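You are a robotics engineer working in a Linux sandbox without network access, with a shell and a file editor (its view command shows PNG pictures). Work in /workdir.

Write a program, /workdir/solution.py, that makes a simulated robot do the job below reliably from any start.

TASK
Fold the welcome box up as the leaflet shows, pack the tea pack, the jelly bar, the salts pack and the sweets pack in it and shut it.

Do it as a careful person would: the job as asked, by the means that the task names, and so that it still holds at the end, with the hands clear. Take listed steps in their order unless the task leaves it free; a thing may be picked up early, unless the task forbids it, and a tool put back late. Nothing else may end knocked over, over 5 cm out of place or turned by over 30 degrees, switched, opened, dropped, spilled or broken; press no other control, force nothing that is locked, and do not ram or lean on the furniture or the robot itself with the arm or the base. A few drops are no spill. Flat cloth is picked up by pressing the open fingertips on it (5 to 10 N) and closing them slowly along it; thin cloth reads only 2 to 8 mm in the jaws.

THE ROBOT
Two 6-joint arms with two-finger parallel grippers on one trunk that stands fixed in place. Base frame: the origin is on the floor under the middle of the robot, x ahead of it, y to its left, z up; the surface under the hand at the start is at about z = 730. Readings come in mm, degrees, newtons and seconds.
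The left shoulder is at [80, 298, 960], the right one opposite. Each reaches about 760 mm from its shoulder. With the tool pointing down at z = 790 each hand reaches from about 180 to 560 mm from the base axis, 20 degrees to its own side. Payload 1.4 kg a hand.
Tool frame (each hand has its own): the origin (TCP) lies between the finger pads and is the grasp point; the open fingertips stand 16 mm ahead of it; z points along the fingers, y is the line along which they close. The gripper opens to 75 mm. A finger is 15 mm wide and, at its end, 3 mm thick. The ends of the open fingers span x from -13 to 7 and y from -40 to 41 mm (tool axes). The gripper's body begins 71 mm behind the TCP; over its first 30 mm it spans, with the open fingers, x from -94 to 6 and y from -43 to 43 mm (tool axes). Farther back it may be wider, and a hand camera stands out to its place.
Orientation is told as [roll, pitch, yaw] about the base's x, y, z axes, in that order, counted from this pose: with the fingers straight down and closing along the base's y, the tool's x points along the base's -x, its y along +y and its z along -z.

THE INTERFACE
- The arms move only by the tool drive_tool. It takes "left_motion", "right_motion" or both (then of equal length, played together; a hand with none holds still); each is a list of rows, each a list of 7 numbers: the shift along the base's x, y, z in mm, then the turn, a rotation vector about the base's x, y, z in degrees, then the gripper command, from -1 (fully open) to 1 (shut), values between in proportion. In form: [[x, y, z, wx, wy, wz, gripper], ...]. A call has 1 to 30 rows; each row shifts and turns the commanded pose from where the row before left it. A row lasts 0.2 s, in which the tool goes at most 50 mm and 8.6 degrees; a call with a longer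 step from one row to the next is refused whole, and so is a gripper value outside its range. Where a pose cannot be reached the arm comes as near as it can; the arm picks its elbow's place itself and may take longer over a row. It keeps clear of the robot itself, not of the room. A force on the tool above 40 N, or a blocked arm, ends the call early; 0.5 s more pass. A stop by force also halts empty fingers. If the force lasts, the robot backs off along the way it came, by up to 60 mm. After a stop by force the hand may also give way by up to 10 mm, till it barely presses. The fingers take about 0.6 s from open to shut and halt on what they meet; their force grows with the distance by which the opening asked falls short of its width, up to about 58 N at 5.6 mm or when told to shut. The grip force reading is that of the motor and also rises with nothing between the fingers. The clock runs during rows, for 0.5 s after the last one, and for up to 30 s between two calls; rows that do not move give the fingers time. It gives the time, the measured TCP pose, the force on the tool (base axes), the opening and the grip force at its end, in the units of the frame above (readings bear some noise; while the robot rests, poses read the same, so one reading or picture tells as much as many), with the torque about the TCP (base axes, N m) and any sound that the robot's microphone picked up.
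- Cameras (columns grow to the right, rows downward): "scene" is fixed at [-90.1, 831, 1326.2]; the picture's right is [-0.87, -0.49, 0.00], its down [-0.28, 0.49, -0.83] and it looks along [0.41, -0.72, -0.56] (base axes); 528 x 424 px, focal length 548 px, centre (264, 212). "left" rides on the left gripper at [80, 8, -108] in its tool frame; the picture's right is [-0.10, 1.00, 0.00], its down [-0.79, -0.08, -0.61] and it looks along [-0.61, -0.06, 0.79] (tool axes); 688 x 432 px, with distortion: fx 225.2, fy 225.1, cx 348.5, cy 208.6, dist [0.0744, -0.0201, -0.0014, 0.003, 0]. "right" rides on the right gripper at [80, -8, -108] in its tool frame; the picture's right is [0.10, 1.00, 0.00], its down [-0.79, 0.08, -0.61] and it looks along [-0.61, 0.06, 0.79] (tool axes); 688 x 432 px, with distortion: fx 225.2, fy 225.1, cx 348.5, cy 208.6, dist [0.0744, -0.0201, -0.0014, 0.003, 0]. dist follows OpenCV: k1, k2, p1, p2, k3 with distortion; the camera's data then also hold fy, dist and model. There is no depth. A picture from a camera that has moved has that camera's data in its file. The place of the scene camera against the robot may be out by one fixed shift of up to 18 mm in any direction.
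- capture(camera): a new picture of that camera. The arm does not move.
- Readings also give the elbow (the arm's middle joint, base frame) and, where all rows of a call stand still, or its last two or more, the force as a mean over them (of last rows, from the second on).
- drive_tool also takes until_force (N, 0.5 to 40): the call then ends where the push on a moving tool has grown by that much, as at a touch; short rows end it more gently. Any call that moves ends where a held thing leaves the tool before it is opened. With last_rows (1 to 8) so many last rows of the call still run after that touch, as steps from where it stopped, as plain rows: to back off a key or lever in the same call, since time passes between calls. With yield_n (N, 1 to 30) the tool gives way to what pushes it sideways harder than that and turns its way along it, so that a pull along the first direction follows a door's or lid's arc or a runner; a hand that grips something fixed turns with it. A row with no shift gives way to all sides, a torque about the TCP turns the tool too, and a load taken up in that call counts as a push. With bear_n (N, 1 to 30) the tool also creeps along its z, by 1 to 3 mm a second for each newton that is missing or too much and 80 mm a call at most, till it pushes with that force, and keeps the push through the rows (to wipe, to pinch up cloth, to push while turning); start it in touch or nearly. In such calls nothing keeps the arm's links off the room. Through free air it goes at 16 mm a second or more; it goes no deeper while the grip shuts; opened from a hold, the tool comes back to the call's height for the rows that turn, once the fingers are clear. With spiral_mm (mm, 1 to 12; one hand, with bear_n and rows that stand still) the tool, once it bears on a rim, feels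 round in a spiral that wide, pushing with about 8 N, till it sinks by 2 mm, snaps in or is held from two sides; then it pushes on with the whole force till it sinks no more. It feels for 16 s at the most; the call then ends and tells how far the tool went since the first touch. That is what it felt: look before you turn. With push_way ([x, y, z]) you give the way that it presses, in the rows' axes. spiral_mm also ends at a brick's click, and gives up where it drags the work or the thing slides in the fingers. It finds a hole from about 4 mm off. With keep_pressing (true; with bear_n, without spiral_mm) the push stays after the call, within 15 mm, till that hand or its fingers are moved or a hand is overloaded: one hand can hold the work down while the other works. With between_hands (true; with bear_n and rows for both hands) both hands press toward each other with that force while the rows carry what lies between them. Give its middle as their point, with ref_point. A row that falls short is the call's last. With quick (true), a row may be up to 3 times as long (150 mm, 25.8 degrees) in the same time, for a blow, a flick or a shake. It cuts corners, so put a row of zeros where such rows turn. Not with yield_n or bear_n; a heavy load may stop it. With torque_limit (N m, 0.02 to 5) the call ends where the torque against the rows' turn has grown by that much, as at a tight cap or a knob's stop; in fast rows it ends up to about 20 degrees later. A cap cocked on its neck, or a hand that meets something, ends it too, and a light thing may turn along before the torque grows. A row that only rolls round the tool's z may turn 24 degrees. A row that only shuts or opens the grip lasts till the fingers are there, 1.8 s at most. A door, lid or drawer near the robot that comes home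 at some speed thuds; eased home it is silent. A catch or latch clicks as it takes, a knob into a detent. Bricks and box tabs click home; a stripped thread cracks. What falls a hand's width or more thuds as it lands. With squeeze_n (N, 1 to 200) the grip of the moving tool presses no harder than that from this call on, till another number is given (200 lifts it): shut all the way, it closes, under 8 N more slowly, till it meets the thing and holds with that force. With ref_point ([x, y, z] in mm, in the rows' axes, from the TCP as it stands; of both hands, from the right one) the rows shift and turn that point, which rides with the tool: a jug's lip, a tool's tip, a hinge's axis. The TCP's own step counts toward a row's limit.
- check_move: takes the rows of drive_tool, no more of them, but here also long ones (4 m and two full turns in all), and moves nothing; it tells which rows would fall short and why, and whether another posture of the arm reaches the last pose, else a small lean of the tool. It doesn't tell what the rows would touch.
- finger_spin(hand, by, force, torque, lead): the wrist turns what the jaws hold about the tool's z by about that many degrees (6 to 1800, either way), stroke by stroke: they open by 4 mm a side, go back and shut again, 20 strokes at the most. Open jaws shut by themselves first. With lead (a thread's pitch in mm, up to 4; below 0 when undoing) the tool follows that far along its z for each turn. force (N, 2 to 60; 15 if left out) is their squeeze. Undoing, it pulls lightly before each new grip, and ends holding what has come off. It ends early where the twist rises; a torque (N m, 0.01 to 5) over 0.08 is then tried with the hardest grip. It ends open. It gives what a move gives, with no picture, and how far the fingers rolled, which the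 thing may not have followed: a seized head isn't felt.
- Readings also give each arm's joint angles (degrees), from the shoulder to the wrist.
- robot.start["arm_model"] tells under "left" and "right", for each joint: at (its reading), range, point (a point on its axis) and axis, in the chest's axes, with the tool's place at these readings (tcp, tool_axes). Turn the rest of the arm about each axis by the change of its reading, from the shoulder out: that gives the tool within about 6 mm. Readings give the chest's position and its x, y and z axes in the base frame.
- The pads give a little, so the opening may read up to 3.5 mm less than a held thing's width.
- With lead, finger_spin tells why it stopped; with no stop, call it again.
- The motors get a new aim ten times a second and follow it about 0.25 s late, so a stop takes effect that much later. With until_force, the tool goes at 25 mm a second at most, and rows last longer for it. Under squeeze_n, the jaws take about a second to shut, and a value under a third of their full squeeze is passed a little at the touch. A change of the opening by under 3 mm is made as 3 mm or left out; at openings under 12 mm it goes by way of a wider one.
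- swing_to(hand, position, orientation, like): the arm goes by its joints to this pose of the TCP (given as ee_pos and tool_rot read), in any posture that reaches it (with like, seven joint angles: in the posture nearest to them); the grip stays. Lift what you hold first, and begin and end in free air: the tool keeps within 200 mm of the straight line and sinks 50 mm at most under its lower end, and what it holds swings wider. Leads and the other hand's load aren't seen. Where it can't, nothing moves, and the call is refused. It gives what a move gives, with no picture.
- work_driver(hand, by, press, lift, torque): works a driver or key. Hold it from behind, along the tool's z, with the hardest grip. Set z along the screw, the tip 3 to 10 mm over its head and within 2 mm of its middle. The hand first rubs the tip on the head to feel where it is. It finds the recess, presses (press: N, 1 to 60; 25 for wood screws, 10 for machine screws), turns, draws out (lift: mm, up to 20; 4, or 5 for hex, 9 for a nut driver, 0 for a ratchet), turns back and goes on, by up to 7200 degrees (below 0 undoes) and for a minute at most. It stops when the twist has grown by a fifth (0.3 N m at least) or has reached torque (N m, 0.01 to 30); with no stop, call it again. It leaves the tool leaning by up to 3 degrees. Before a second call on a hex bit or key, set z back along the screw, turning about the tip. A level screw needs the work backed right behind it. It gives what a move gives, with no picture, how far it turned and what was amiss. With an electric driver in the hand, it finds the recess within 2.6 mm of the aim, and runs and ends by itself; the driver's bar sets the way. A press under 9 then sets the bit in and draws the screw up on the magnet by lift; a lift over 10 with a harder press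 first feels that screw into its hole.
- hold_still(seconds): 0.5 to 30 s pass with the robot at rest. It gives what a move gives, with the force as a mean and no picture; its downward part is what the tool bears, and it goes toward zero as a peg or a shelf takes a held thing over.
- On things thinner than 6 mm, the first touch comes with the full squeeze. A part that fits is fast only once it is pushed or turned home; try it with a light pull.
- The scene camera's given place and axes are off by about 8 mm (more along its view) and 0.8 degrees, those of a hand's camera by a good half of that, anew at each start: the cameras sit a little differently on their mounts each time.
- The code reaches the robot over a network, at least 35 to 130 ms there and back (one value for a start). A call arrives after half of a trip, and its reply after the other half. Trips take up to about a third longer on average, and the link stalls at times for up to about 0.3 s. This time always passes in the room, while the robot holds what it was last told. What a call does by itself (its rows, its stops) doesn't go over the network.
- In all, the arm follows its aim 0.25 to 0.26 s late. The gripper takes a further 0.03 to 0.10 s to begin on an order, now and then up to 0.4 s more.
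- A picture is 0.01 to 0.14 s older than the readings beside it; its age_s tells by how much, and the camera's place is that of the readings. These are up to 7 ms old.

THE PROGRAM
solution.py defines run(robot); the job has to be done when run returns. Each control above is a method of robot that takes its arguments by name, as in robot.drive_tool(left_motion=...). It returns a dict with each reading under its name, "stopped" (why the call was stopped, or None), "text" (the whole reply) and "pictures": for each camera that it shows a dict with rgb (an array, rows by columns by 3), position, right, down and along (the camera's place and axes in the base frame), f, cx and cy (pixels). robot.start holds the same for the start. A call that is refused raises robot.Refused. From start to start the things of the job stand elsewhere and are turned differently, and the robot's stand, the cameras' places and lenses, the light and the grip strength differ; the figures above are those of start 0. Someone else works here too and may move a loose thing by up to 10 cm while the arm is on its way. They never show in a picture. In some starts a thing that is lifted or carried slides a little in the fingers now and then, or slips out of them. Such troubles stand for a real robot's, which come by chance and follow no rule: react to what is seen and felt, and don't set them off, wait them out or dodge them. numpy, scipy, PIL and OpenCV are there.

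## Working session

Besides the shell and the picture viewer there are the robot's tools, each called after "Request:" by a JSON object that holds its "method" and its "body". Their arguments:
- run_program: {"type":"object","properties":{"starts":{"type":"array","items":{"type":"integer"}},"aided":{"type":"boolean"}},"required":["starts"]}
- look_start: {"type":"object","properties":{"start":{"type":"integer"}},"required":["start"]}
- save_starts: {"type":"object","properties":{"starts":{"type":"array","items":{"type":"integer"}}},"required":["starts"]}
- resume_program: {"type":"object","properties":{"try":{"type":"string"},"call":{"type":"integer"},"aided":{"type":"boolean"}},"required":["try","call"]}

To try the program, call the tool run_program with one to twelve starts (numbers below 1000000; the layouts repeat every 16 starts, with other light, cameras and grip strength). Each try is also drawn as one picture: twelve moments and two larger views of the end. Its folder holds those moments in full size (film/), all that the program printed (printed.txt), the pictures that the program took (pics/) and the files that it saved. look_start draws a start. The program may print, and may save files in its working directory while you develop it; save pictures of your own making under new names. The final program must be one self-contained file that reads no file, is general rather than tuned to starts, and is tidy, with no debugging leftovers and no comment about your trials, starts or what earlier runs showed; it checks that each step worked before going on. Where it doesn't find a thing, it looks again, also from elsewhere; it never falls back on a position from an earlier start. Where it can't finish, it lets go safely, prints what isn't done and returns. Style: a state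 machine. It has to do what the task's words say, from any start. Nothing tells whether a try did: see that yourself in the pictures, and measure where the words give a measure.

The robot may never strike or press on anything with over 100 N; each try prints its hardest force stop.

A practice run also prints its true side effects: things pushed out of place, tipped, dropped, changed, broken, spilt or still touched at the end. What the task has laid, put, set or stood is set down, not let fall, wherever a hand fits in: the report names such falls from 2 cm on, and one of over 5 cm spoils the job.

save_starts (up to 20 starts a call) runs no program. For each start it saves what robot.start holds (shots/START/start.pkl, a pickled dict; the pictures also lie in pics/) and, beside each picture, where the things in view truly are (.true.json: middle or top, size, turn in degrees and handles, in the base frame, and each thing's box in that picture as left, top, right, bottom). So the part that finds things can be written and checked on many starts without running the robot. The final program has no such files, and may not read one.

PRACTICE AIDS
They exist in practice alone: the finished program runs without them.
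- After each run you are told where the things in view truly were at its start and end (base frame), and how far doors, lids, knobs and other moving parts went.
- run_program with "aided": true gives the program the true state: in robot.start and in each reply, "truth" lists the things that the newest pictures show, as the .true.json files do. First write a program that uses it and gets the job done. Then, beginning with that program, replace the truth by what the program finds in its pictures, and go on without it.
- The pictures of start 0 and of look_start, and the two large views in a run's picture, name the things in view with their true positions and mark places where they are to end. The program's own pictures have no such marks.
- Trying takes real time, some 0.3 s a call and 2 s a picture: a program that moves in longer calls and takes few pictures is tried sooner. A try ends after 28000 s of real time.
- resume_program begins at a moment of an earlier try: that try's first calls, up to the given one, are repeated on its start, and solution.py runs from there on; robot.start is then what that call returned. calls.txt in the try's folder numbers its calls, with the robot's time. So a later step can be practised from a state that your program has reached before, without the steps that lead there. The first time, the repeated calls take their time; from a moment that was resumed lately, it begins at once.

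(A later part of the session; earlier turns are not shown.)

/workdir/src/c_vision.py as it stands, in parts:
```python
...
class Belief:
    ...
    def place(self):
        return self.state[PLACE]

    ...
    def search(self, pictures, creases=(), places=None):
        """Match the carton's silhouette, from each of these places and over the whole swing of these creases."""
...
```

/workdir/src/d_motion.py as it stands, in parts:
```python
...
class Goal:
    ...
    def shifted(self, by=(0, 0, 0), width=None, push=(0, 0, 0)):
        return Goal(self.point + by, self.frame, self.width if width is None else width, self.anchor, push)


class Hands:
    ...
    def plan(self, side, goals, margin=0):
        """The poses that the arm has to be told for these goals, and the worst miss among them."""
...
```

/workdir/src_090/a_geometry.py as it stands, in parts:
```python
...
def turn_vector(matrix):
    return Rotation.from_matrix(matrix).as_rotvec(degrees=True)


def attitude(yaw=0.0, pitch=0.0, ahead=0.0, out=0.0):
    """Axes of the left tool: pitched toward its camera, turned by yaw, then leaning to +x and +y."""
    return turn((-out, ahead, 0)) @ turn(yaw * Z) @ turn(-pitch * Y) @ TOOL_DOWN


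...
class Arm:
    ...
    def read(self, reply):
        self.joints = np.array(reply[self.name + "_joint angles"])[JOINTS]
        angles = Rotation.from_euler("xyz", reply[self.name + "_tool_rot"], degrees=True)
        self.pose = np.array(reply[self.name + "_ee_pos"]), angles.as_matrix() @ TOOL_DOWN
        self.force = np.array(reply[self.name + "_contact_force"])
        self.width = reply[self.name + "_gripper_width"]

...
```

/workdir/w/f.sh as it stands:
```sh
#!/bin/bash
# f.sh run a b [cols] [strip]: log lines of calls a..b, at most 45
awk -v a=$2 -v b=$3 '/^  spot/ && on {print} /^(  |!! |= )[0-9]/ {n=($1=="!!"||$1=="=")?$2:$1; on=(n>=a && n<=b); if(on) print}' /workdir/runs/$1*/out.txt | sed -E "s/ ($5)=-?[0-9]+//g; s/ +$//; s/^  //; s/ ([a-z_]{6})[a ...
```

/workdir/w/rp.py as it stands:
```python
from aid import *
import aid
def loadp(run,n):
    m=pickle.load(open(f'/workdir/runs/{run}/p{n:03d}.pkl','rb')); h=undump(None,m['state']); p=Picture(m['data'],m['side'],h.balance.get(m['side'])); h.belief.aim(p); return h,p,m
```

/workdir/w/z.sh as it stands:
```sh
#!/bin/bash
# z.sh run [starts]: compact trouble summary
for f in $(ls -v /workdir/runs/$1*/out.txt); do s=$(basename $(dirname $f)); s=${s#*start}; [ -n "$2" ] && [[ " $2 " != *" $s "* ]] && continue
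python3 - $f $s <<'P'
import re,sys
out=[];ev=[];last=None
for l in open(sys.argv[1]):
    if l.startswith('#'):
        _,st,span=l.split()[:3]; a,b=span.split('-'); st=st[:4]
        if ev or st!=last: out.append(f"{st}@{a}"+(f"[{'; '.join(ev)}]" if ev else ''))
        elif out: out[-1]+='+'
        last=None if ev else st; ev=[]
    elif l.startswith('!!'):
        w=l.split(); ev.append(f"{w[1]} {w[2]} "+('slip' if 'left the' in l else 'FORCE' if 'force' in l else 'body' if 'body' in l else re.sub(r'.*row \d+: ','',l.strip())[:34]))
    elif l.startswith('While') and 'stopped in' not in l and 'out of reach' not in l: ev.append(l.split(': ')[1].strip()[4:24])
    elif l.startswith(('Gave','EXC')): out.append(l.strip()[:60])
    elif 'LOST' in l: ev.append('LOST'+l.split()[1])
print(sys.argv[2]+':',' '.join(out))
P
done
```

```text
truly, at the start (base frame, mm): welcome box middle [307.0, 12.0, 731.0], turned -52.0 degrees; tea pack middle [408.0, 315.0, 738.0], turned 85.0 degrees; welcome box inside top [310.0, 15.0, 732.0], turned -52.0 degrees; jelly bar middle [214.0, 287.0, 738.0], turned 91.0 degrees; salts pack middle [598.0, -240.0, 738.0], turned -79.0 degrees; sweets pack middle [209.0, -246.0, 738.0], turned -14.0 degrees; welcome box right front ear middle [314.0, -130.0, 731.0], turned to -0.0 degrees (shut 90.0, open 0.0); welcome box right outer wall middle [383.0, -84.0, 731.0], turned to -0.0 degrees (shut 90.0, open 0.0); welcome box right wall top middle [402.0, -108.0, 731.0], turned to 0.0 degrees (shut 90.0, open 0.0); welcome box front wall middle [241.0, -40.0, 731.0], turned to 0.0 degrees (shut 90.0, open 0.0); welcome box right inner wall middle [421.0, -132.0, 731.0], turned to 0.0 degrees (shut 90.0, open 0.0); welcome box right back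 ear middle [444.0, -27.0, 731.0], turned to 0.0 degrees (shut 90.0, open 0.0); welcome box back wall middle [374.0, 65.0, 731.0], turned to -0.0 degrees (shut 90.0, open 0.0); welcome box left back ear middle [301.0, 154.0, 731.0], turned to 0.0 degrees (shut 90.0, open 0.0); welcome box left front ear middle [171.0, 51.0, 731.0], turned to -0.0 degrees (shut 90.0, open 0.0); welcome box left outer wall middle [232.0, 108.0, 731.0], turned to -0.0 degrees (shut 90.0, open 0.0)
truly, at the end (base frame, mm): welcome box middle [307.0, 12.0, 731.0], turned -52.0 degrees; tea pack middle [408.0, 315.0, 738.0], turned 85.0 degrees; welcome box inside top [310.0, 15.0, 732.0], turned -52.0 degrees; jelly bar middle [214.0, 287.0, 738.0], turned 91.0 degrees; salts pack middle [598.0, -240.0, 738.0], turned -79.0 degrees; sweets pack middle [209.0, -246.0, 738.0], turned -14.0 degrees; welcome box left lid wing middle [375.0, 201.0, 731.0], turned to 0.0 degrees (shut 90.0, open 0.0); welcome box left back ear middle [301.0, 154.0, 731.0], turned to 0.0 degrees (shut 90.0, open 0.0); welcome box left inner wall middle [194.0, 156.0, 731.0], turned to 0.0 degrees (shut 90.0, open 0.0); welcome box right front ear middle [314.0, -130.0, 731.0], turned to -0.0 degrees (shut 90.0, open 0.0); welcome box left wall top middle [213.0, 132.0, 731.0], turned to 0.0 degrees (shut 90.0, open 0.0); welcome box left outer wall middle [232.0, 108.0, 731.0], turned to -0.0 degrees (shut 90.0, open 0.0); welcome box right inner wall middle [421.0, -132.0, 731.0], turned to 0.0 degrees (shut 90.0, open 0.0); welcome box right wall top middle [402.0, -108.0, 731.0], turned to 0.0 degrees (shut 90.0, open 0.0); welcome box lid middle [439.0, 116.0, 731.0], turned to -0.0 degrees (shut 90.0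, open 0.0); welcome box tuck flap middle [502.0, 166.0, 731.0], turned to -0.0 degrees (shut 90.0, open 0.0)
truly, parts that move: welcome box right front ear turns from 90 (shut) to 0 (open) degrees: -0 at the start, -0 to -0 on the way, -0 at the end; welcome box right outer wall turns from 90 (shut) to 0 (open) degrees: -0 at the start, -0 to -0 on the way, -0 at the end; welcome box right wall top turns from 90 (shut) to 0 (open) degrees: 0 at the start, 0 to 0 on the way, 0 at the end; welcome box front wall turns from 90 (shut) to 0 (open) degrees: 0 at the start, 0 to 0 on the way, 0 at the end; welcome box right inner wall turns from 90 (shut) to 0 (open) degrees: 0 at the start, 0 to 0 on the way, 0 at the end; welcome box right back ear turns from 90 (shut) to 0 (open) degrees: 0 at the start, 0 to 0 on the way, 0 at the end; welcome box back wall turns from 90 (shut) to 0 (open) degrees: -0 at the start, -0 to -0 on the way, -0 at the end; welcome box left back ear turns from 90 (shut) to 0 (open) degrees: 0 at the start, 0 to 0 on the way, 0 at the end

start 12: the program ran to its end; ended at 827 s after 529 calls; force stops 0; side effects: none; picture: runs/093_start12/film.png
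truly, at the start (base frame, mm): welcome box middle [392.0, 101.0, 731.0], turned -127.0 degrees; tea pack middle [502.0, 504.0, 738.0], turned 171.0 degrees; welcome box inside top [395.0, 99.0, 732.0], turned -127.0 degrees; jelly bar middle [500.0, 404.0, 738.0], turned -170.0 degrees; salts pack middle [632.0, -216.0, 738.0], turned 1.0 degrees; sweets pack middle [429.0, -171.0, 738.0], turned 3.0 degrees; welcome box left front ear middle [394.0, 243.0, 731.0], turned to -0.0 degrees (shut 90.0, open 0.0); welcome box front wall middle [324.0, 152.0, 731.0], turned to 0.0 degrees (shut 90.0, open 0.0); welcome box left outer wall middle [465.0, 199.0, 731.0], turned to -0.0 degrees (shut 90.0, open 0.0); welcome box left wall top middle [483.0, 224.0, 731.0], turned to 0.0 degrees (shut 90.0, open 0.0); welcome box left inner wall middle [501.0, 248.0, 731.0], turned to 0.0 degrees (shut 90.0, open 0.0); welcome box right front ear middle [256.0, 58.0, 731.0], turned to -0.0 degrees (shut 90.0, open 0.0); welcome box left back ear middle [527.0, 144.0, 731.0], turned to 0.0 degrees (shut 90.0, open 0.0); welcome box back wall middle [459.0, 51.0, 731.0], turned to -0.0 degrees (shut 90.0, open 0.0); welcome box right outer wall middle [318.0, 4.0, 731.0], turned to -0.0 degrees (shut 90.0, open 0.0); welcome box right wall top middle [300.0, -21.0, 731.0], turned to 0.0 degrees (shut 90.0, open 0.0)
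truly, at the end (base frame, mm): welcome box left outer wall middle [402.0, 88.0, 760.0], turned to 89.5 degrees (shut 90.0, open 0.0); welcome box left wall top middle [402.0, 86.0, 788.0], turned to 87.5 degrees (shut 90.0, open 0.0); welcome box right outer wall middle [360.0, -94.0, 760.0], turned to 89.5 degrees (shut 90.0, open 0.0); welcome box right wall top middle [360.0, -92.0, 788.0], turned to 86.8 degrees (shut 90.0, open 0.0); welcome box left inner wall middle [401.0, 83.0, 760.0], turned to 92.2 degrees (shut 90.0, open 0.0); welcome box right inner wall middle [361.0, -89.0, 760.0], turned to 92.4 degrees (shut 90.0, open 0.0); welcome box right lid wing middle [361.0, -84.0, 765.0], turned to 94.7 degrees (shut 90.0, open 0.0); welcome box tuck flap middle [328.0, 9.0, 758.0], turned to 88.6 degrees (shut 90.0, open 0.0); welcome box front wall middle [326.0, 10.0, 759.0], turned to 89.2 degrees (shut 90.0, open 0.0); welcome box lid middle [381.0, -3.0, 786.0], turned to 90.9 degrees (shut 90.0, open 0.0); welcome box leaflet middle [827.0, 146.0, 863.0], turned -87.0 degrees
truly, parts that move: welcome box left front ear turns from 90 (shut) to 0 (open) degrees: -0 at the start, -3.9 to 150.5 on the way, 89.5 at the end; welcome box front wall turns from 90 (shut) to 0 (open) degrees: 0 at the start, 0 to 141.1 on the way, 89.2 at the end; welcome box left outer wall turns from 90 (shut) to 0 (open) degrees: -0 at the start, -0.1 to 90.5 on the way, 89.5 at the end; welcome box left wall top turns from 90 (shut) to 0 (open) degrees: 0 at the start, -0.2 to 101.3 on the way, 87.5 at the end; welcome box left inner wall turns from 90 (shut) to 0 (open) degrees: 0 at the start, 0 to 105.6 on the way, 92.2 at the end; welcome box right front ear turns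 from 90 (shut) to 0 (open) degrees: -0 at the start, -4.7 to 146.9 on the way, 89.5 at the end; welcome box left back ear turns from 90 (shut) to 0 (open) degrees: 0 at the start, -6.4 to 143.3 on the way, 89.5 at the end; welcome box back wall turns from 90 (shut) to 0 (open) degrees: -0 at the start, -0 to 142.6 on the way, 91.3 at the end

start 13: the program ran to its end; ended at 798 s after 483 calls; force stops 0; side effects: none; picture: runs/093_start13/film.png
truly, at the start (base frame, mm): welcome box middle [361.0, -5.0, 731.0], turned -91.0 degrees; tea pack middle [442.0, 287.0, 738.0], turned -10.0 degrees; welcome box inside top [365.0, -6.0, 732.0], turned -91.0 degrees; jelly bar middle [342.0, 247.0, 738.0], turned -78.0 degrees; salts pack middle [350.0, -344.0, 738.0], turned 119.0 degrees; sweets pack middle [513.0, -325.0, 738.0], turned 50.0 degrees; welcome box right wall top middle [358.0, -158.0, 731.0], turned to 0.0 degrees (shut 90.0, open 0.0); welcome box right outer wall middle [359.0, -127.0, 731.0], turned to -0.0 degrees (shut 90.0, open 0.0); welcome box right inner wall middle [358.0, -189.0, 731.0], turned to 0.0 degrees (shut 90.0, open 0.0); welcome box right back ear middle [442.0, -122.0, 731.0], turned to 0.0 degrees (shut 90.0, open 0.0); welcome box right front ear middle [276.0, -120.0, 731.0], turned to -0.0 degrees (shut 90.0, open 0.0); welcome box left front ear middle [280.0, 111.0, 731.0], turned to -0.0 degrees (shut 90.0, open 0.0); welcome box left outer wall middle [363.0, 116.0, 731.0], turned to -0.0 degrees (shut 90.0, open 0.0); welcome box left wall top middle [363.0, 147.0, 731.0], turned to 0.0 degrees (shut 90.0, open 0.0); welcome box left inner wall middle [364.0, 178.0, 731.0], turned to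 0.0 degrees (shut 90.0, open 0.0); welcome box back wall middle [445.0, -7.0, 731.0], turned to -0.0 degrees (shut 90.0, open 0.0)
truly, at the end (base frame, mm): welcome box right outer wall middle [367.0, -98.0, 760.0], turned to 89.5 degrees (shut 90.0, open 0.0); welcome box right wall top middle [367.0, -96.0, 788.0], turned to 87.3 degrees (shut 90.0, open 0.0); welcome box right inner wall middle [368.0, -93.0, 760.0], turned to 92.0 degrees (shut 90.0, open 0.0); welcome box left outer wall middle [381.0, 88.0, 760.0], turned to 89.5 degrees (shut 90.0, open 0.0); welcome box right lid wing middle [367.0, -88.0, 765.0], turned to 95.6 degrees (shut 90.0, open 0.0); welcome box left wall top middle [380.0, 86.0, 788.0], turned to 87.8 degrees (shut 90.0, open 0.0); welcome box left inner wall middle [380.0, 83.0, 760.0], turned to 91.9 degrees (shut 90.0, open 0.0); welcome box tuck flap middle [320.0, -1.0, 758.0], turned to 88.3 degrees (shut 90.0, open 0.0); welcome box front wall middle [318.0, -1.0, 759.0], turned to 89.3 degrees (shut 90.0, open 0.0); welcome box lid middle [374.0, -5.0, 786.0], turned to 91.2 degrees (shut 90.0, open 0.0)
truly, parts that move: welcome box right wall top turns from 90 (shut) to 0 (open) degrees: 0 at the start, -0.2 to 90.7 on the way, 87.3 at the end; welcome box right outer wall turns from 90 (shut) to 0 (open) degrees: -0 at the start, -1.6 to 90.5 on the way, 89.5 at the end; welcome box right inner wall turns from 90 (shut) to 0 (open) degrees: 0 at the start, 0 to 104.9 on the way, 92 at the end; welcome box right back ear turns from 90 (shut) to 0 (open) degrees: 0 at the start, -3.7 to 142.9 on the way, 89.5 at the end; welcome box right front ear turns from 90 (shut) to 0 (open) degrees: -0 at the start, -2.4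 to 150.2 on the way, 89.5 at the end; welcome box left front ear turns from 90 (shut) to 0 (open) degrees: -0 at the start, -4.4 to 149.1 on the way, 89.5 at the end; welcome box left outer wall turns from 90 (shut) to 0 (open) degrees: -0 at the start, -0 to 90.5 on the way, 89.5 at the end; welcome box left wall top turns from 90 (shut) to 0 (open) degrees: 0 at the start, -0.1 to 102.7 on the way, 87.8 at the end

start 14: the program ran to its end; ended at 1058 s after 671 calls; force stops 0; side effects: none; picture: runs/093_start14/film.png
truly, at the start (base frame, mm): welcome box middle [319.0, 37.0, 731.0], turned -73.0 degrees; tea pack middle [449.0, 267.0, 738.0], turned -142.0 degrees; welcome box inside top [323.0, 38.0, 732.0], turned -73.0 degrees; jelly bar middle [510.0, 150.0, 740.0], turned 49.0 degrees; salts pack middle [436.0, -255.0, 738.0], turned -5.0 degrees; sweets pack middle [268.0, -297.0, 738.0], turned -119.0 degrees; welcome box right inner wall middle [374.0, -138.0, 731.0], turned to -0.0 degrees (shut 90.0, open 0.0); welcome box right wall top middle [365.0, -109.0, 731.0], turned to -0.0 degrees (shut 90.0, open 0.0); welcome box right outer wall middle [356.0, -80.0, 731.0], turned to -0.0 degrees (shut 90.0, open 0.0); welcome box right front ear middle [275.0, -98.0, 731.0], turned to -0.0 degrees (shut 90.0, open 0.0); welcome box right back ear middle [433.0, -49.0, 731.0], turned to 0.0 degrees (shut 90.0, open 0.0); welcome box right lid wing middle [513.0, -14.0, 731.0], turned to 0.0 degrees (shut 90.0, open 0.0); welcome box front wall middle [239.0, 12.0, 731.0], turned to 0.0 degrees (shut 90.0, open 0.0); welcome box back wall middle [400.0, 62.0, 731.0], turned to -0.0 degrees (shut 90.0, open 0.0); welcome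 box lid middle [480.0, 87.0, 731.0], turned to -0.0 degrees (shut 90.0, open 0.0); welcome box left inner wall middle [265.0, 212.0, 731.0], turned to -0.0 degrees (shut 90.0, open 0.0)
truly, at the end (base frame, mm): welcome box middle [393.0, 9.0, 731.0], turned -88.0 degrees; tea pack middle [390.0, 50.0, 740.0], turned -178.0 degrees; jelly bar middle [389.0, 51.0, 757.0], turned 2.0 degrees; salts pack middle [390.0, -34.0, 740.0], turned 1.0 degrees; sweets pack middle [390.0, -33.0, 757.0], turned -178.0 degrees; welcome box right lid wing middle [392.0, -74.0, 801.0], turned to 95.5 degrees (shut 90.0, open 0.0); welcome box right wall top middle [396.0, -82.0, 788.0], turned to 85.3 degrees (shut 90.0, open 0.0); welcome box left lid wing middle [386.0, 92.0, 801.0], turned to 93.7 degrees (shut 90.0, open 0.0); welcome box left wall top middle [390.0, 100.0, 788.0], turned to 88.1 degrees (shut 90.0, open 0.0); welcome box right outer wall middle [397.0, -85.0, 760.0], turned to 89.6 degrees (shut 90.0, open 0.0); welcome box left outer wall middle [390.0, 102.0, 760.0], turned to 89.5 degrees (shut 90.0, open 0.0); welcome box tuck flap middle [334.0, 7.0, 836.0], turned to 61.1 degrees (shut 90.0, open 0.0); welcome box lid middle [402.0, 9.0, 818.0], turned to 55.5 degrees (shut 90.0, open 0.0); welcome box front wall middle [338.0, 7.0, 759.0], turned to 90.9 degrees (shut 90.0, open 0.0); welcome box leaflet middle [717.0, -73.0, 863.0], turned -91.0 degrees
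truly, parts that move: welcome box right inner wall turns from 90 (shut) to 0 (open) degrees: -0 at the start, -0.9 to 110.5 on the way, 94 at the end; welcome box right wall top turns from 90 (shut) to 0 (open) degrees: -0 at the start, -1 to 87.9 on the way, 85.3 at the end; welcome box right outer wall turns from 90 (shut) to 0 (open) degrees: -0 at the start, -2.7 to 90.5 on the way, 89.6 at the end; welcome box right front ear turns from 90 (shut) to 0 (open) degrees: -0 at the start, -5.1 to 142.2 on the way, 89.5 at the end; welcome box right back ear turns from 90 (shut) to 0 (open) degrees: 0 at the start, -10.4 to 148.4 on the way, 89.5 at the end; welcome box right lid wing turns from 90 (shut) to 0 (open) degrees: 0 at the start, -34.8 to 167.7 on the way, 95.5 at the end; welcome box front wall turns from 90 (shut) to 0 (open) degrees: 0 at the start, 0 to 141.1 on the way, 90.9 at the end; welcome box back wall turns from 90 (shut) to 0 (open) degrees: -0 at the start, -0 to 143.1 on the way, 90.9 at the end

start 15: the program ran to its end; ended at 232 s after 206 calls; force stops 0; side effects: none; picture: runs/093_start15/film.png
truly, at the start (base frame, mm): welcome box middle [327.0, 84.0, 731.0], turned -125.0 degrees; tea pack middle [600.0, 433.0, 738.0], turned 2.0 degrees; welcome box inside top [331.0, 81.0, 732.0], turned -125.0 degrees; jelly bar middle [504.0, 325.0, 738.0], turned -139.0 degrees; salts pack middle [520.0, -114.0, 740.0], turned 156.0 degrees; sweets pack middle [305.0, -142.0, 738.0], turned -80.0 degrees; welcome box right back ear middle [330.0, -59.0, 731.0], turned to 0.0 degrees (shut 90.0, open 0.0); welcome box right outer wall middle [258.0, -17.0, 731.0], turned to 0.0 degrees (shut 90.0, open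 0.0); welcome box right wall top middle [240.0, -42.0, 731.0], turned to -0.0 degrees (shut 90.0, open 0.0); welcome box right lid wing middle [406.0, -100.0, 731.0], turned to 0.0 degrees (shut 90.0, open 0.0); welcome box right inner wall middle [223.0, -67.0, 731.0], turned to -0.0 degrees (shut 90.0, open 0.0); welcome box back wall middle [397.0, 35.0, 731.0], turned to -0.0 degrees (shut 90.0, open 0.0); welcome box lid middle [465.0, -12.0, 731.0], turned to 0.0 degrees (shut 90.0, open 0.0); welcome box right front ear middle [194.0, 36.0, 731.0], turned to 0.0 degrees (shut 90.0, open 0.0); welcome box front wall middle [258.0, 131.0, 731.0], turned to 0.0 degrees (shut 90.0, open 0.0); welcome box tuck flap middle [531.0, -58.0, 731.0], turned to -0.0 degrees (shut 90.0, open 0.0)
truly, at the end (base frame, mm): welcome box middle [340.0, 10.0, 731.0], turned -96.0 degrees; tea pack middle [600.0, 433.0, 738.0], turned 2.0 degrees; welcome box inside top [344.0, 10.0, 732.0], turned -96.0 degrees; jelly bar middle [504.0, 325.0, 738.0], turned -139.0 degrees; salts pack middle [456.0, -339.0, 738.0], turned 179.0 degrees; sweets pack middle [344.0, -332.0, 738.0], turned 179.0 degrees; welcome box left inner wall middle [358.0, 193.0, 731.0], turned to 0.2 degrees (shut 90.0, open 0.0); welcome box right inner wall middle [322.0, -172.0, 731.0], turned to 0.3 degrees (shut 90.0, open 0.0); welcome box left wall top middle [355.0, 162.0, 731.0], turned to -0.2 degrees (shut 90.0, open 0.0); welcome box right wall top middle [325.0, -142.0, 731.0], turned to -0.3 degrees (shut 90.0, open 0.0); welcome box left outer wall middle [352.0, 132.0, 731.0], turned to 0.0 degrees (shut 90.0, open 0.0); welcome box right outer wall middle [328.0, -111.0, 731.0], turned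 to 0.0 degrees (shut 90.0, open 0.0); welcome box left front ear middle [268.0, 133.0, 731.0], turned to 0.1 degrees (shut 90.0, open 0.0); welcome box right front ear middle [246.0, -97.0, 731.0], turned to 0.0 degrees (shut 90.0, open 0.0); welcome box right back ear middle [411.0, -113.0, 731.0], turned to 0.0 degrees (shut 90.0, open 0.0); welcome box left back ear middle [433.0, 117.0, 731.0], turned to 0.1 degrees (shut 90.0, open 0.0)
truly, parts that move: welcome box right back ear turns from 90 (shut) to 0 (open) degrees: 0 at the start, 0 to 0.1 on the way, 0 at the end; welcome box right outer wall turns from 90 (shut) to 0 (open) degrees: 0 at the start, 0 to 0 on the way, 0 at the end; welcome box right wall top turns from 90 (shut) to 0 (open) degrees: -0 at the start, -0.6 to -0 on the way, -0.3 at the end; welcome box right lid wing turns from 90 (shut) to 0 (open) degrees: 0 at the start, 0 to 0 on the way, 0 at the end; welcome box right inner wall turns from 90 (shut) to 0 (open) degrees: -0 at the start, -0 to 0.6 on the way, 0.3 at the end; welcome box back wall turns from 90 (shut) to 0 (open) degrees: -0 at the start, -0 to -0 on the way, -0 at the end; welcome box lid turns from 90 (shut) to 0 (open) degrees: 0 at the start, 0 to 0 on the way, 0 at the end; welcome box right front ear turns from 90 (shut) to 0 (open) degrees: 0 at the start, 0 to 0 on the way, 0 at the end

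start 19: the program ran to its end; ended at 903 s after 556 calls; force stops 0; side effects: none; picture: runs/093_start19/film.png
truly, at the start (base frame, mm): welcome box middle [357.0, 155.0, 731.0], turned -121.0 degrees; tea pack middle [338.0, 512.0, 738.0], turned 96.0 degrees; welcome box inside top [360.0, 153.0, 732.0], turned -121.0 degrees; jelly bar middle [487.0, 358.0, 740.0], turned -106.0 degrees; salts pack middle [529.0, -125.0, 738.0], turned -167.0 degrees; sweets pack middle [302.0, -233.0, 738.0], turned 163.0 degrees; welcome box right inner wall middle [263.0, -2.0, 731.0], turned to 0.0 degrees (shut 90.0, open 0.0); welcome box right wall top middle [278.0, 24.0, 731.0], turned to 0.0 degrees (shut 90.0, open 0.0); welcome box right outer wall middle [294.0, 50.0, 731.0], turned to -0.0 degrees (shut 90.0, open 0.0); welcome box right back ear middle [369.0, 13.0, 731.0], turned to 0.0 degrees (shut 90.0, open 0.0); welcome box right front ear middle [226.0, 98.0, 731.0], turned to -0.0 degrees (shut 90.0, open 0.0); welcome box right lid wing middle [448.0, -23.0, 731.0], turned to 0.0 degrees (shut 90.0, open 0.0); welcome box left front ear middle [345.0, 297.0, 731.0], turned to -0.0 degrees (shut 90.0, open 0.0); welcome box back wall middle [429.0, 112.0, 731.0], turned to -0.0 degrees (shut 90.0, open 0.0); welcome box front wall middle [284.0, 198.0, 731.0], turned to 0.0 degrees (shut 90.0, open 0.0); welcome box left outer wall middle [419.0, 260.0, 731.0], turned to -0.0 degrees (shut 90.0, open 0.0)
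truly, at the end (base frame, mm): welcome box right outer wall middle [366.0, -84.0, 760.0], turned to 89.5 degrees (shut 90.0, open 0.0); welcome box right wall top middle [367.0, -82.0, 788.0], turned to 85.9 degrees (shut 90.0, open 0.0); welcome box left wall top middle [387.0, 99.0, 788.0], turned to 88.3 degrees (shut 90.0, open 0.0); welcome box left outer wall middle [388.0, 101.0, 760.0], turned to 89.5 degrees (shut 90.0, open 0.0); welcome box right inner wall middle [367.0, -79.0, 760.0], turned to 93.4 degrees (shut 90.0, open 0.0); welcome box left inner wall middle [387.0, 97.0, 760.0], turned to 91.5 degrees (shut 90.0, open 0.0); welcome box right lid wing middle [367.0, -74.0, 765.0], turned to 94.0 degrees (shut 90.0, open 0.0); welcome box left lid wing middle [386.0, 92.0, 765.0], turned to 93.6 degrees (shut 90.0, open 0.0); welcome box front wall middle [321.0, 15.0, 759.0], turned to 89.2 degrees (shut 90.0, open 0.0); welcome box lid middle [377.0, 9.0, 786.0], turned to 91.0 degrees (shut 90.0, open 0.0); welcome box leaflet middle [765.0, 71.0, 863.0], turned -81.0 degrees
truly, parts that move: welcome box right inner wall turns from 90 (shut) to 0 (open) degrees: 0 at the start, -0.8 to 108.7 on the way, 93.4 at the end; welcome box right wall top turns from 90 (shut) to 0 (open) degrees: 0 at the start, -1.1 to 89.2 on the way, 85.9 at the end; welcome box right outer wall turns from 90 (shut) to 0 (open) degrees: -0 at the start, -3.4 to 90.5 on the way, 89.5 at the end; welcome box right back ear turns from 90 (shut) to 0 (open) degrees: 0 at the start, -4.2 to 145.3 on the way, 89.5 at the end; welcome box right front ear turns from 90 (shut) to 0 (open) degrees: -0 at the start, -5.4 to 149.5 on the way, 89.5 at the end; welcome box right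 lid wing turns from 90 (shut) to 0 (open) degrees: 0 at the start, -30.3 to 166 on the way, 94 at the end; welcome box left front ear turns from 90 (shut) to 0 (open) degrees: -0 at the start, -4.7 to 148 on the way, 89.5 at the end; welcome box back wall turns from 90 (shut) to 0 (open) degrees: -0 at the start, -0 to 142.7 on the way, 91.2 at the end
```

```bash
cd /workdir; bash w/z.sh 093
```

```text
0: SURV@0 CLEA@6++ ALIG@39++ BACK@81[88 hold_down:32 !! 88 hold_down:32 stopped in row ] BACK@96[122 hold_down:32 !! 122 hold_down:32 stopped in row] BACK@130 FRON@188[221 lift_by_ear:69 slip] FRON@236 EARS@252+ SIDE@298+ LOCK@345+ LOCK@441[457 roll_side:156 slip] LOCK@488 LOCK@512[541 roll_side:156 slip; 550 release_pinch:94 FORCE; 556 withdraw:133 body] LOCK@562 Gave up: locking the side walls didn't work. Not done: locki
2: SURV@0 CLEA@6+ ALIG@28++ BACK@74 FRON@121[152 lift_by_ear:69 slip] FRON@167 EARS@183[198 slide:90 body] EARS@206+ SIDE@252+ LOCK@298+ PACK@413++++++++ WING@487++ LID@525+
4: SURV@0 CLEA@6+ ALIG@28++ BACK@80[87 hold_down:32 !! 87 hold_down:32 stopped in row ] BACK@95[102 hold_down:32 !! 102 hold_down:32 stopped in row] BACK@110 FRON@142[194 lift_by_ear:70 slip] FRON@208 EARS@224+ SIDE@289+++ Gave up: folding up the side walls didn't work. Not done: fo
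5: SURV@0 CLEA@6++ ALIG@34++ BACK@76 FRON@108[139 lift_by_ear:69 slip] FRON@154 EARS@170+ SIDE@216+ LOCK@263+ PACK@376+++++++++ WING@477++ LID@515+
6: SURV@0 CLEA@6++ ALIG@39++ BACK@81[111 bend_over:97 joint 4 at its end (1 is at the sh] FRON@119[150 lift_by_ear:69 slip] FRON@165 EARS@181+ SIDE@227+ LOCK@274+ PACK@383+++++++ WING@452++ LID@500+
8: SURV@0 CLEA@6[13 pick:69 slip; pack isn't in the fi] SURV@18 CLEA@24+ ALIG@46+ BACK@74 FRON@106[138 lift_by_ear:70 slip; 140 lift_by_ear:70 slip] FRON@154 EARS@170[185 slide:90 body] EARS@193+ SIDE@239+ LOCK@285+ PACK@390+++++++ WING@458++ LID@496+
11: SURV@0 CLEA@6[12 pick:62 body] SURV@16 CLEA@22[28 pick:62 body] SURV@32 CLEA@38[44 pick:62 body] SURV@48 CLEA@54[60 pick:62 body] SURV@64 CLEA@70[76 pick:62 body] SURV@80 Gave up: clearing the packs from around the blank didn't wor
12: SURV@0 CLEA@6 ALIG@17+++ BACK@79 FRON@111+ EARS@171+ SIDE@217+ LOCK@263+ PACK@371+ PACK@388[pack isn't in the fi] PACK@402[ck isn't where it wa] PACK@413+++++ WING@471++ LID@509+
13: SURV@0 CLEA@6+ ALIG@28 BACK@38 FRON@70[102 lift_by_ear:70 slip] FRON@116 EARS@132+ SIDE@195+ LOCK@241+ PACK@356+++++++ WING@424++ LID@462+
14: SURV@0 CLEA@6+++ ALIG@50++ BACK@100 FRON@132+ EARS@192+ SIDE@256+ LOCK@302++ PACK@445+++++++ WING@513++ LID@561++++ Gave up: shutting the lid didn't work. Not done: shutting th
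15: SURV@0 CLEA@6+ ALIG@31 ALIG@49[65 slide:81 body] SURV@69 ALIG@75[90 slide:81 body] SURV@94 ALIG@100[115 slide:81 body] SURV@119 ALIG@125[140 slide:81 body] SURV@144 ALIG@150[165 slide:81 body; 171 withdraw:133 body] SURV@173 ALIG@179[194 slide:81 body; 200 withdraw:133 body] Gave up: finding the blank and the packs didn't work. Not do
19: SURV@0 CLEA@6++ ALIG@39++ BACK@81 FRON@113[144 lift_by_ear:69 slip] FRON@159 EARS@175[190 slide:90 body] EARS@198+ SIDE@244+ LOCK@290++ PACK@426+++++++ WING@497++ LID@535+
```

```bash
cd /workdir; S='[LR][A-Z][A-Z]|LID|TF|BW|FW'; E=1 N=9 bash w/f.sh 093_start11 6 16 170 $S; E=1 N=22 bash w/f.sh 093_start15 31 70 170 $S; N=8 bash w/f.sh 093_start2 183 200 170 $S;  N=8 bash w/f.sh 093_start0 81 90 170 $S; grep -h "^While" runs/093_start0/out.txt | head -2
```

```text
8 hover:46 l(103 273 78) e(0 1 0) F(0 0 0) w54.0 B(307 12 0)38
9 hover:47 look l d (4 0 3) err (0 2 2)
spot jel (205 287 -88) 1.5 err (-9 0 1)
12 pick:62 l(101 269 64) e(6 -2 33) F(0 0 0) w54.0 B(307 12 0)38
!! 12 pick:62  (0 0 0) (0 0 0) row 2 (row 2: the arm would meet the robot's body; short by 16.0 mm and 0.0 degrees)
13 withdr:131 l(107 279 74) e(0 0 0) F(0 0 1) B(307 12 0)38
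14 withdr:133 l(127 303 129) e(1 0 0) F(0 0 -1) B(307 12 0)38
15 withdr:131 r(-254 244 218) e(0 0 0) F(0 0 0) B(307 12 0)38
16 withdr:133 r(-267 258 262) e(0 1 -1) F(0 1 -1) B(307 12 0)38

31 set_as:106 r(252 335 81) e(-1 0 -3) F(1 0 0) w60.3 B(328 83 0)-35
32 align:212 l(-203 178 220) e(-1 0 0) F(0 0 0) | r(249 338 109) e(0 -1 -1) F(0 0 -1) w60.3 B(328 83 0)-35
39 slide:76 l(-11 185 110) e(-1 1 0) F(0 0 0) | r(11 183 109) e(0 -3 -1) F(0 0 0) B(328 83 0)-35
40 slide:78 look l d (0 9 0) err (4 5 2)
41 slide:78 look r d (-2 -1 0) err (5 6 2)
42 slide:80 l(-9 187 24) e(1 1 3) F(2 0 0) | r(11 180 24) e(1 0 2) F(-1 0 1) B(328 83 0)-35
43 slide:81 l(-9 187 1) e(2 1 0) F(1 1 9) | r(12 181 1) e(1 -2 0) F(0 -1 11) B(328 83 0)-35
44 slide:87 l(-7 189 0) e(2 4 0) F(3 2 7) | r(6 181 1) e(-3 -2 0) F(-3 2 6) B(339 12 0)-6
45 slide:90 l(-9 186 0) e(2 5 0) F(3 2 9) | r(10 183 1) e(-6 -3 0) F(-3 2 6) B(340 10 0)-6
46 slide:91 l(-10 188 108) e(-1 1 -3) F(-1 0 -2) | r(9 183 109) e(0 1 -2) F(0 0 0) B(340 10 0)-6
47 view_f:82 l(-5 171 181) e(-1 1 1) F(0 0 1) | r(-29 169 180) e(0 0 0) F(1 0 0) B(340 10 0)-6
= 48 review 0.64  err (5 2 2)
50 align:212 l(-15 160 181) e(0 0 0) F(1 0 0) | r(9 181 179) e(0 0 0) F(0 0 0) B(340 10 0)-6
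57 slide:76 l(-10 186 111) e(0 1 0) F(2 -1 0) | r(-8 185 111) e(2 0 0) F(0 0 0) B(340 10 0)-6
58 slide:78 look l d (-2 0 0) err (4 3 2)
59 slide:78 look r d (-1 0 0) err (4 4 2)
60 slide:80 l(-8 185 25) e(2 -1 2) F(0 -1 0) | r(-8 184 23) e(2 0 0) F(0 0 1) B(340 10 0)-6
65 slide:81 l(-7 186 1) e(3 1 -1) F(0 0 7) | r(-9 185 0) e(1 0 -1) F(-1 -2 12) B(340 10 0)-6
!! 65 slide:81  (0 0 7) (-1 -2 12) row 7 (row 7: the arm would meet the robot's body; short by 12.0 mm and 2.0 degrees)
66 withdr:131 l(-28 194 9) e(0 0 0) F(0 0 0) B(340 10 0)-6
67 withdr:133 l(-33 216 128) e(-1 0 -2) F(0 0 0) B(340 10 0)-6
68 withdr:131 r(-8 184 1) e(0 0 0) F(-1 -1 2) B(340 10 0)-6

183 park:20 l(-40 244 126) F(-2 0 0) w60.5 | r(-36 238 128) F(0 0 -1) w60.0 B(379 0 0)-7
188 slide:76 l(-14 191 105) F(-1 1 0) | r(-10 185 110) F(1 0 0) B(379 0 0)-7
189 slide:78 look l d (1 0 0) err (-3 -3 0)
190 slide:78 look r d (1 -1 0) err (-4 -3 -1)
191 slide:80 l(-14 190 19) F(-1 0 0) | r(-8 184 23) F(1 1 1) B(379 0 0)-7
192 slide:81 l(-15 192 0) F(-1 1 12) | r(-11 184 1) F(0 -1 7) B(379 0 0)-7
193 slide:87 l(0 190 -1) F(4 0 9) | r(-10 186 1) F(-4 0 9) B(377 1 0)-3
198 slide:90 l(-9 192 -1) F(4 -1 8) | r(-9 185 1) F(-3 -1 7) B(375 2 0)-2

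81 park:20 l(-38 238 129) F(0 0 -2) w59.8 | r(-35 238 130) F(1 0 0) w60.5 B(367 5 0)4
82 hold_d:28 l(-29 34 112) F(0 1 1) B(367 5 0)4
83 hold_d:29 look l d (2 2 0) err (-7 4 0)
84 hold_d:30 l(-30 34 23) F(-1 -1 0) B(367 5 0)4
85 hold_d:31 l(-27 30 -1) F(0 0 2) B(369 2 0)4
88 hold_d:32 l(-24 30 2) F(0 0 0) B(368 4 0)4
!! 88 hold_d:32 stopped in row 4 (left hand): the arm was blocked (hand on something o (0 0 0) (0 0 0)
89 withdr:131 l(-34 52 8) F(0 -1 0) B(368 4 0)4

While folding up the back wall: stopped in row 4 (left hand): the arm was blocked (hand on something outside); the commanded pose is now the measured one
While folding up the back wall: stopped in row 4 (left hand): the arm was blocked (hand on something outside); the commanded pose is now the measured one
```

```bash
cd /workdir; S='[LR][FB]E|[LR]LW|LID|TF|BW|FW'; E=1 N=26 bash w/f.sh 093_start4 289 315 150 $S; E=1 N=14 bash w/f.sh 093_start13 195 212 150 $S
```

```text
289 park:20 l(-42 248 127) e(-7 8 -3) F(-1 0 0) w60.0 | r(-36 237 130) e(-1 3 0) F(0 0 -1) w60.0 B(356 7 0)0
290 hold_d:28 r(-16 30 110) e(-1 -2 0) F(-1 -2 0) B(356 7 0)0
291 hold_d:29 look r d (4 -2 0) err (7 -6 -1) RFE~84/78
292 hold_d:30 r(-15 27 22) e(0 1 2) F(0 0 0) B(356 7 0)0
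293 hold_d:31 r(-16 26 1) e(-1 2 9) F(-1 -1 4) B(356 8 0)0
294 hold_d:32 r(-16 29 0) e(-1 -1 -1) F(0 0 14) B(356 8 0)0
295 pry_up:24 l(-7 257 93) e(-7 8 -2) F(0 1 0) w70.1 B(356 8 0)0
296 pry_up:26 l(-8 228 27) e(-8 9 -3) F(-1 0 1) w70.1 B(356 8 0)0
297 pry_up:27 look l d (3 -1 0) err (8 -7 -1) RFE~84/78
298 pry_up:28 l(-5 227 0) e(-5 9 0) F(-1 1 6) w70.1 B(356 8 0)0
299 pry_up:30 l(-7 210 0) e(-7 2 -1) F(0 4 4) w70.5 B(356 8 0)0
300 pry_up:31 l(-8 210 -1) e(-8 4 -1) F(0 3 4) w70.3 B(356 8 0)0
301 pry_up:31 l(-7 208 0) e(-7 4 -1) F(-1 4 3) w70.5 B(356 8 0)0
302 pry_up:33 l(-7 208 0) e(-7 0 -1) F(0 2 2) w70.3 B(356 8 0)0
303 pry_up:34 l(3 195 9) e(3 -14 1) F(0 -1 -1) w70.1 B(356 8 0)0
304 pry_up:37 l(-18 192 1) e(-3 -17 0) F(1 0 -1) w70.1 B(356 8 0)0
305 push_s:20 l(-23 168 4) e(-8 4 -2) F(0 0 1) w70.1 B(356 8 0)0
306 push_s:21 l(-21 95 50) e(-6 -4 2) F(0 1 0) w70.1 B(356 8 0)0
307 raise_:29 l(-23 226 88) e(-8 6 -5) F(0 1 -1) w70.1 B(356 8 0)0
308 park:20 l(-43 248 128) e(-8 8 -2) F(-1 1 0) w61.2 B(356 8 0)0
309 let_go:37 r(-15 29 102) e(1 -1 -4) F(0 -1 0) B(356 8 0)0
310 let_go:38 r(-35 239 129) e(0 1 -1) F(0 -1 0) w59.9 B(356 8 0)0
311 inspec:61 l(-43 247 128) e(-8 8 -2) F(-2 0 0) w61.2 | r(-35 239 129) e(0 1 -1) F(0 0 0) w59.9 B(356 8 0)0
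= 312 review 0.77  err (9 -8 -1) FW~68/nan BW~58/nan
314 park:20 l(-41 248 129) e(-6 9 -1) F(-2 1 0) w61.2 | r(-35 239 129) e(0 1 -1) F(-1 0 1) w59.9 B(356 8 0)0
315 hold_d:28 r(-17 29 109) e(-2 -1 -1) F(0 -1 0) B(356 8 0)0

195 park:20 l(-40 246 126) e(-5 6 -4) F(0 -1 0) w60.0 | r(-37 239 130) e(-2 2 0) F(0 0 0) w60.0 B(372 -4 0)-3
196 hold_d:28 r(-18 29 113) e(-3 -1 3) F(-1 -2 0) B(372 -4 0)-3
197 hold_d:29 look r d (2 -3 0) err (-4 5 1)
198 hold_d:30 r(-14 28 22) e(1 0 2) F(0 0 1) B(372 -4 0)-3
199 hold_d:31 r(-15 27 2) e(0 1 10) F(-2 -2 6) B(372 -3 0)-3
200 hold_d:32 r(-16 30 0) e(-1 -2 -1) F(-1 -2 18) B(372 -3 0)-3
201 pry_up:24 l(-7 256 92) e(-7 7 -3) F(-1 0 1) w69.8 B(372 -3 0)-3
202 pry_up:26 l(-6 226 27) e(-6 8 -3) F(0 1 0) w69.8 B(372 -3 0)-3
203 pry_up:27 look l d (2 1 0) err (-4 3 1)
204 pry_up:28 l(-4 226 -1) e(-3 8 -1) F(-1 1 4) w69.8 B(372 -3 0)-3
205 pry_up:30 l(-4 208 -1) e(-4 0 -1) F(0 2 4) w70.1 B(372 -3 0)-3
206 pry_up:33 l(-3 207 0) e(-3 -1 -1) F(0 3 1) w70.1 B(372 -3 0)-3
207 pry_up:34 l(-6 207 7) e(-6 -2 0) F(-1 2 6) w70.1 B(372 -3 0)-3
208 pry_up:37 l(-19 208 1) e(-4 -1 1) F(-2 4 9) w70.1 B(372 -4 0)-3
```

```bash
cd /workdir; for s in 13 4 14; do echo $s; grep -E '^!!|inspect:61' runs/093_start$s/out.txt | sed -E 's/^ +([0-9]+) inspect.* l\([^)]*\) e(\([^)]*\)).*r\([^)]*\) e(\([^)]*\)).*/\1 \2\3/; s/^(!! [0-9]+ [a-z_]+).*/\1/' | tr '\n' ';'; echo; done; E=1 N=8 bash w/f.sh 093_start13 100 106 150 '[LR][A-Z][A-Z]|LID|TF'
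```

```text
13
67 (1 1 0)(-2 1 -3);83 (0 -1 -1)(0 2 4);!! 102 lift_by_ear;113 (-8 5 -3)(-2 1 0);129 (-6 6 -5)(-2 4 2);145 (-5 6 -3)(-2 4 1);168 (-6 4 -3)(-2 3 1);192 (-5 5 -4)(-1 2 1);215 (-5 6 -3)(0 1 1);238 (-6 6 -3)(-1 -2 0);299 (-5 6 -3)(-1 -2 1);353 (-6 5 -4)(-2 -2 2);436 (-6 5 -3)(-2 -2 3);447 (-5 8 -2)(0 -2 0);459 (-5 7 -4)(-2 -2 -1);477 (-4 7 -2)(-1 1 -1);
4
!! 87 hold_down;92 (-2 1 0)(1 -1 1);!! 102 hold_down;107 (-1 0 -1)(1 -1 2);139 (-1 -1 -2)(1 0 -1);157 (1 0 0)(-1 2 0);175 (3 -1 1)(0 1 1);!! 194 lift_by_ear;205 (-6 7 -4)(-1 0 -3);221 (-5 8 -3)(-2 2 1);239 (-7 7 -4)(-3 4 0);262 (-6 6 -3)(-1 2 1);286 (-6 7 -3)(-1 2 1);311 (-8 8 -2)(0 1 -1);336 (-8 8 -1)(1 3 0);360 (-6 10 0)(1 4 0);383 (-7 9 1)(2 2 0);
14
129 (-3 1 0)(1 0 -3);145 (-2 0 1)(-1 3 1);173 (1 1 2)(1 2 -2);189 (1 1 2)(1 3 0);207 (2 0 1)(2 4 0);230 (2 0 3)(2 2 0);253 (2 0 2)(3 3 1);276 (1 2 2)(1 3 -1);299 (1 1 2)(2 1 0);367 (1 3 2)(2 0 -1);383 (1 2 2)(1 -1 0);442 (1 3 1)(2 -1 -1);525 (1 4 1)(1 1 -1);536 (3 3 1)(1 -1 -1);546 (3 2 2)(2 -1 -3);558 (2 2 1)(1 -2 -2);576 (2 1 1)(4 0 -2);593 (2 2 0)(3 0 -2);610 (3 1 0)(3 -2 -1);620 (3 3 0)(4 -2 -2);637 (3 3 0)(2 -1 -2);647 (3 4 0)(2 -3 -3);664 (3 3 0)(4 0 -1);
100 lift_b:64 r(-88 117 4) e(4 -2 0) F(2 -3 0) w60.7 B(392 -7 0)18 BW=70
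101 lift_b:69 r(-80 114 15) e(9 -7 5) F(0 -6 3) w4.3 B(392 -7 0)18 BW=70
102 lift_b:70 r(-75 111 19) e(-1 -7 -8) F(0 0 0) w4.1 B(393 -6 1)19/1 BW=70 FW=4
!! 102 lift_b:70 stopped in row 3 (right hand): the held thing left the tool; the comma (0 0 0) (0 0 0)
103 lift_b:70 l(-28 36 -1) e(-3 -1 -3) F(1 0 17) B(392 -4 0)18 BW=70 FW=5
104 lift_b:70 r(-64 109 30) e(9 -1 2) F(-3 -2 -2) w5.3 B(392 -4 0)18 BW=70 FW=27
105 lift_b:71 r(-66 110 28) e(8 -3 0) F(0 -3 1) w4.8 B(392 -4 0)18 BW=70 FW=27
106 let_go:37 l(-29 44 100) e(-6 7 -6) F(0 0 -2) B(389 -3 0)17/1 BW=70 FW=37
```

```bash
cd /workdir/w; cat > t1.py <<'E'
from rp import *
for d in sorted(glob.glob('/workdir/runs/093_*')):
    L=open(d+'/out.txt').read().split('\n'); k=0
    for i,l in enumerate(L):
        if 'hold_down:29 look' in l:
            st=next(x for x in L[i:] if x.startswith('#')).split()[1]
            if st not in('BACK_WALL','FRONT_WALL') and k>1: continue
            k+=st not in('BACK_WALL','FRONT_WALL')
            if st=='FRONT_WALL' and d[-1] not in '04': continue
            if st not in('BACK_WALL','FRONT_WALL') and d[-1] not in '0': continue
            n=int(l.split()[0]); h,p,m=loadp(d.split('/')[-1],n); s=m['side']
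            spot,f,a,o,dr={'BACK_WALL':((-30,35),17,-10,10,1.5),'FRONT_WALL':((-25,35),17,0,10,0)}.get(st,((-15,28),15,0,8,0))
            g=h.at(s,(*spot,CARD),attitude(-90,25,a,o),0,push=(0,dr,-f)); P=h.plan(s,[g.shifted(),g])[0]
            print(d[-7:],st[:4],n,h.belief.place[[0,3]].round(),(P[1][0]-P[0][0]).round(),np.linalg.norm(turn_vector(P[1][1]@P[0][1].T)).round(1),'BLOCKED' if any(x.startswith('!!') for x in L[i:i+6]) else '', re.search(r'F\([^)]*\)',L[i+3])[0])
E
python t1.py
```

```text
_start0 BACK 83 [361.   4.] [-65.  63. -48.] 19.8 BLOCKED F(0 0 0)
_start0 BACK 117 [335.   4.] [-61.  68. -46.] 19.9 BLOCKED F(0 0 1)
_start0 BACK 150 [343.   1.] [-59. -67. -47.] 19.4  F(2 4 12)
_start0 FRON 208 [378.  12.] [-52.  50. -46.] 15.7  F(1 -1 14)
_start0 EARS 254 [371.  -6.] [-36.  38. -39.] 11.6  F(-1 2 19)
_start0 EARS 277 [368.  -6.] [-41. -42. -40.] 12.7  F(-1 2 14)
start12 BACK 81 [354.   1.] [-60.  67. -49.] 19.6  F(2 -4 10)
start13 BACK 40 [356.   0.] [-57.  69. -52.] 19.5  F(1 -4 11)
start14 BACK 102 [301.   7.] [-57.  72. -41.] 19.8  F(0 -2 13)
start14 FRON 150 [397.  17.] [-57.  50. -46.] 16.2  F(1 -1 12)
start19 BACK 83 [355.   3.] [-63.  63. -49.] 19.6  F(2 -3 9)
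_start2 BACK 76 [361.   4.] [-65.  65. -48.] 19.8  F(2 -3 13)
_start4 BACK 82 [301.   3.] [-58.  73. -37.] 19.8 BLOCKED F(0 0 -1)
_start4 BACK 97 [304.   4.] [-58.  74. -38.] 19.9 BLOCKED F(0 0 1)
_start4 BACK 112 [304.   4.] [-51. -69. -40.] 18.7  F(0 4 11)
_start4 FRON 180 [383.  15.] [-56.  52. -41.] 16.1  F(0 0 17)
_start5 BACK 78 [354.   3.] [-63.  63. -47.] 19.5  F(2 -4 10)
_start6 BACK 83 [359.   5.] [-62.  67. -49.] 19.8  F(1 -3 11)
_start8 BACK 76 [371.   5.] [-66.  64. -49.] 19.8  F(2 -2 12)
```

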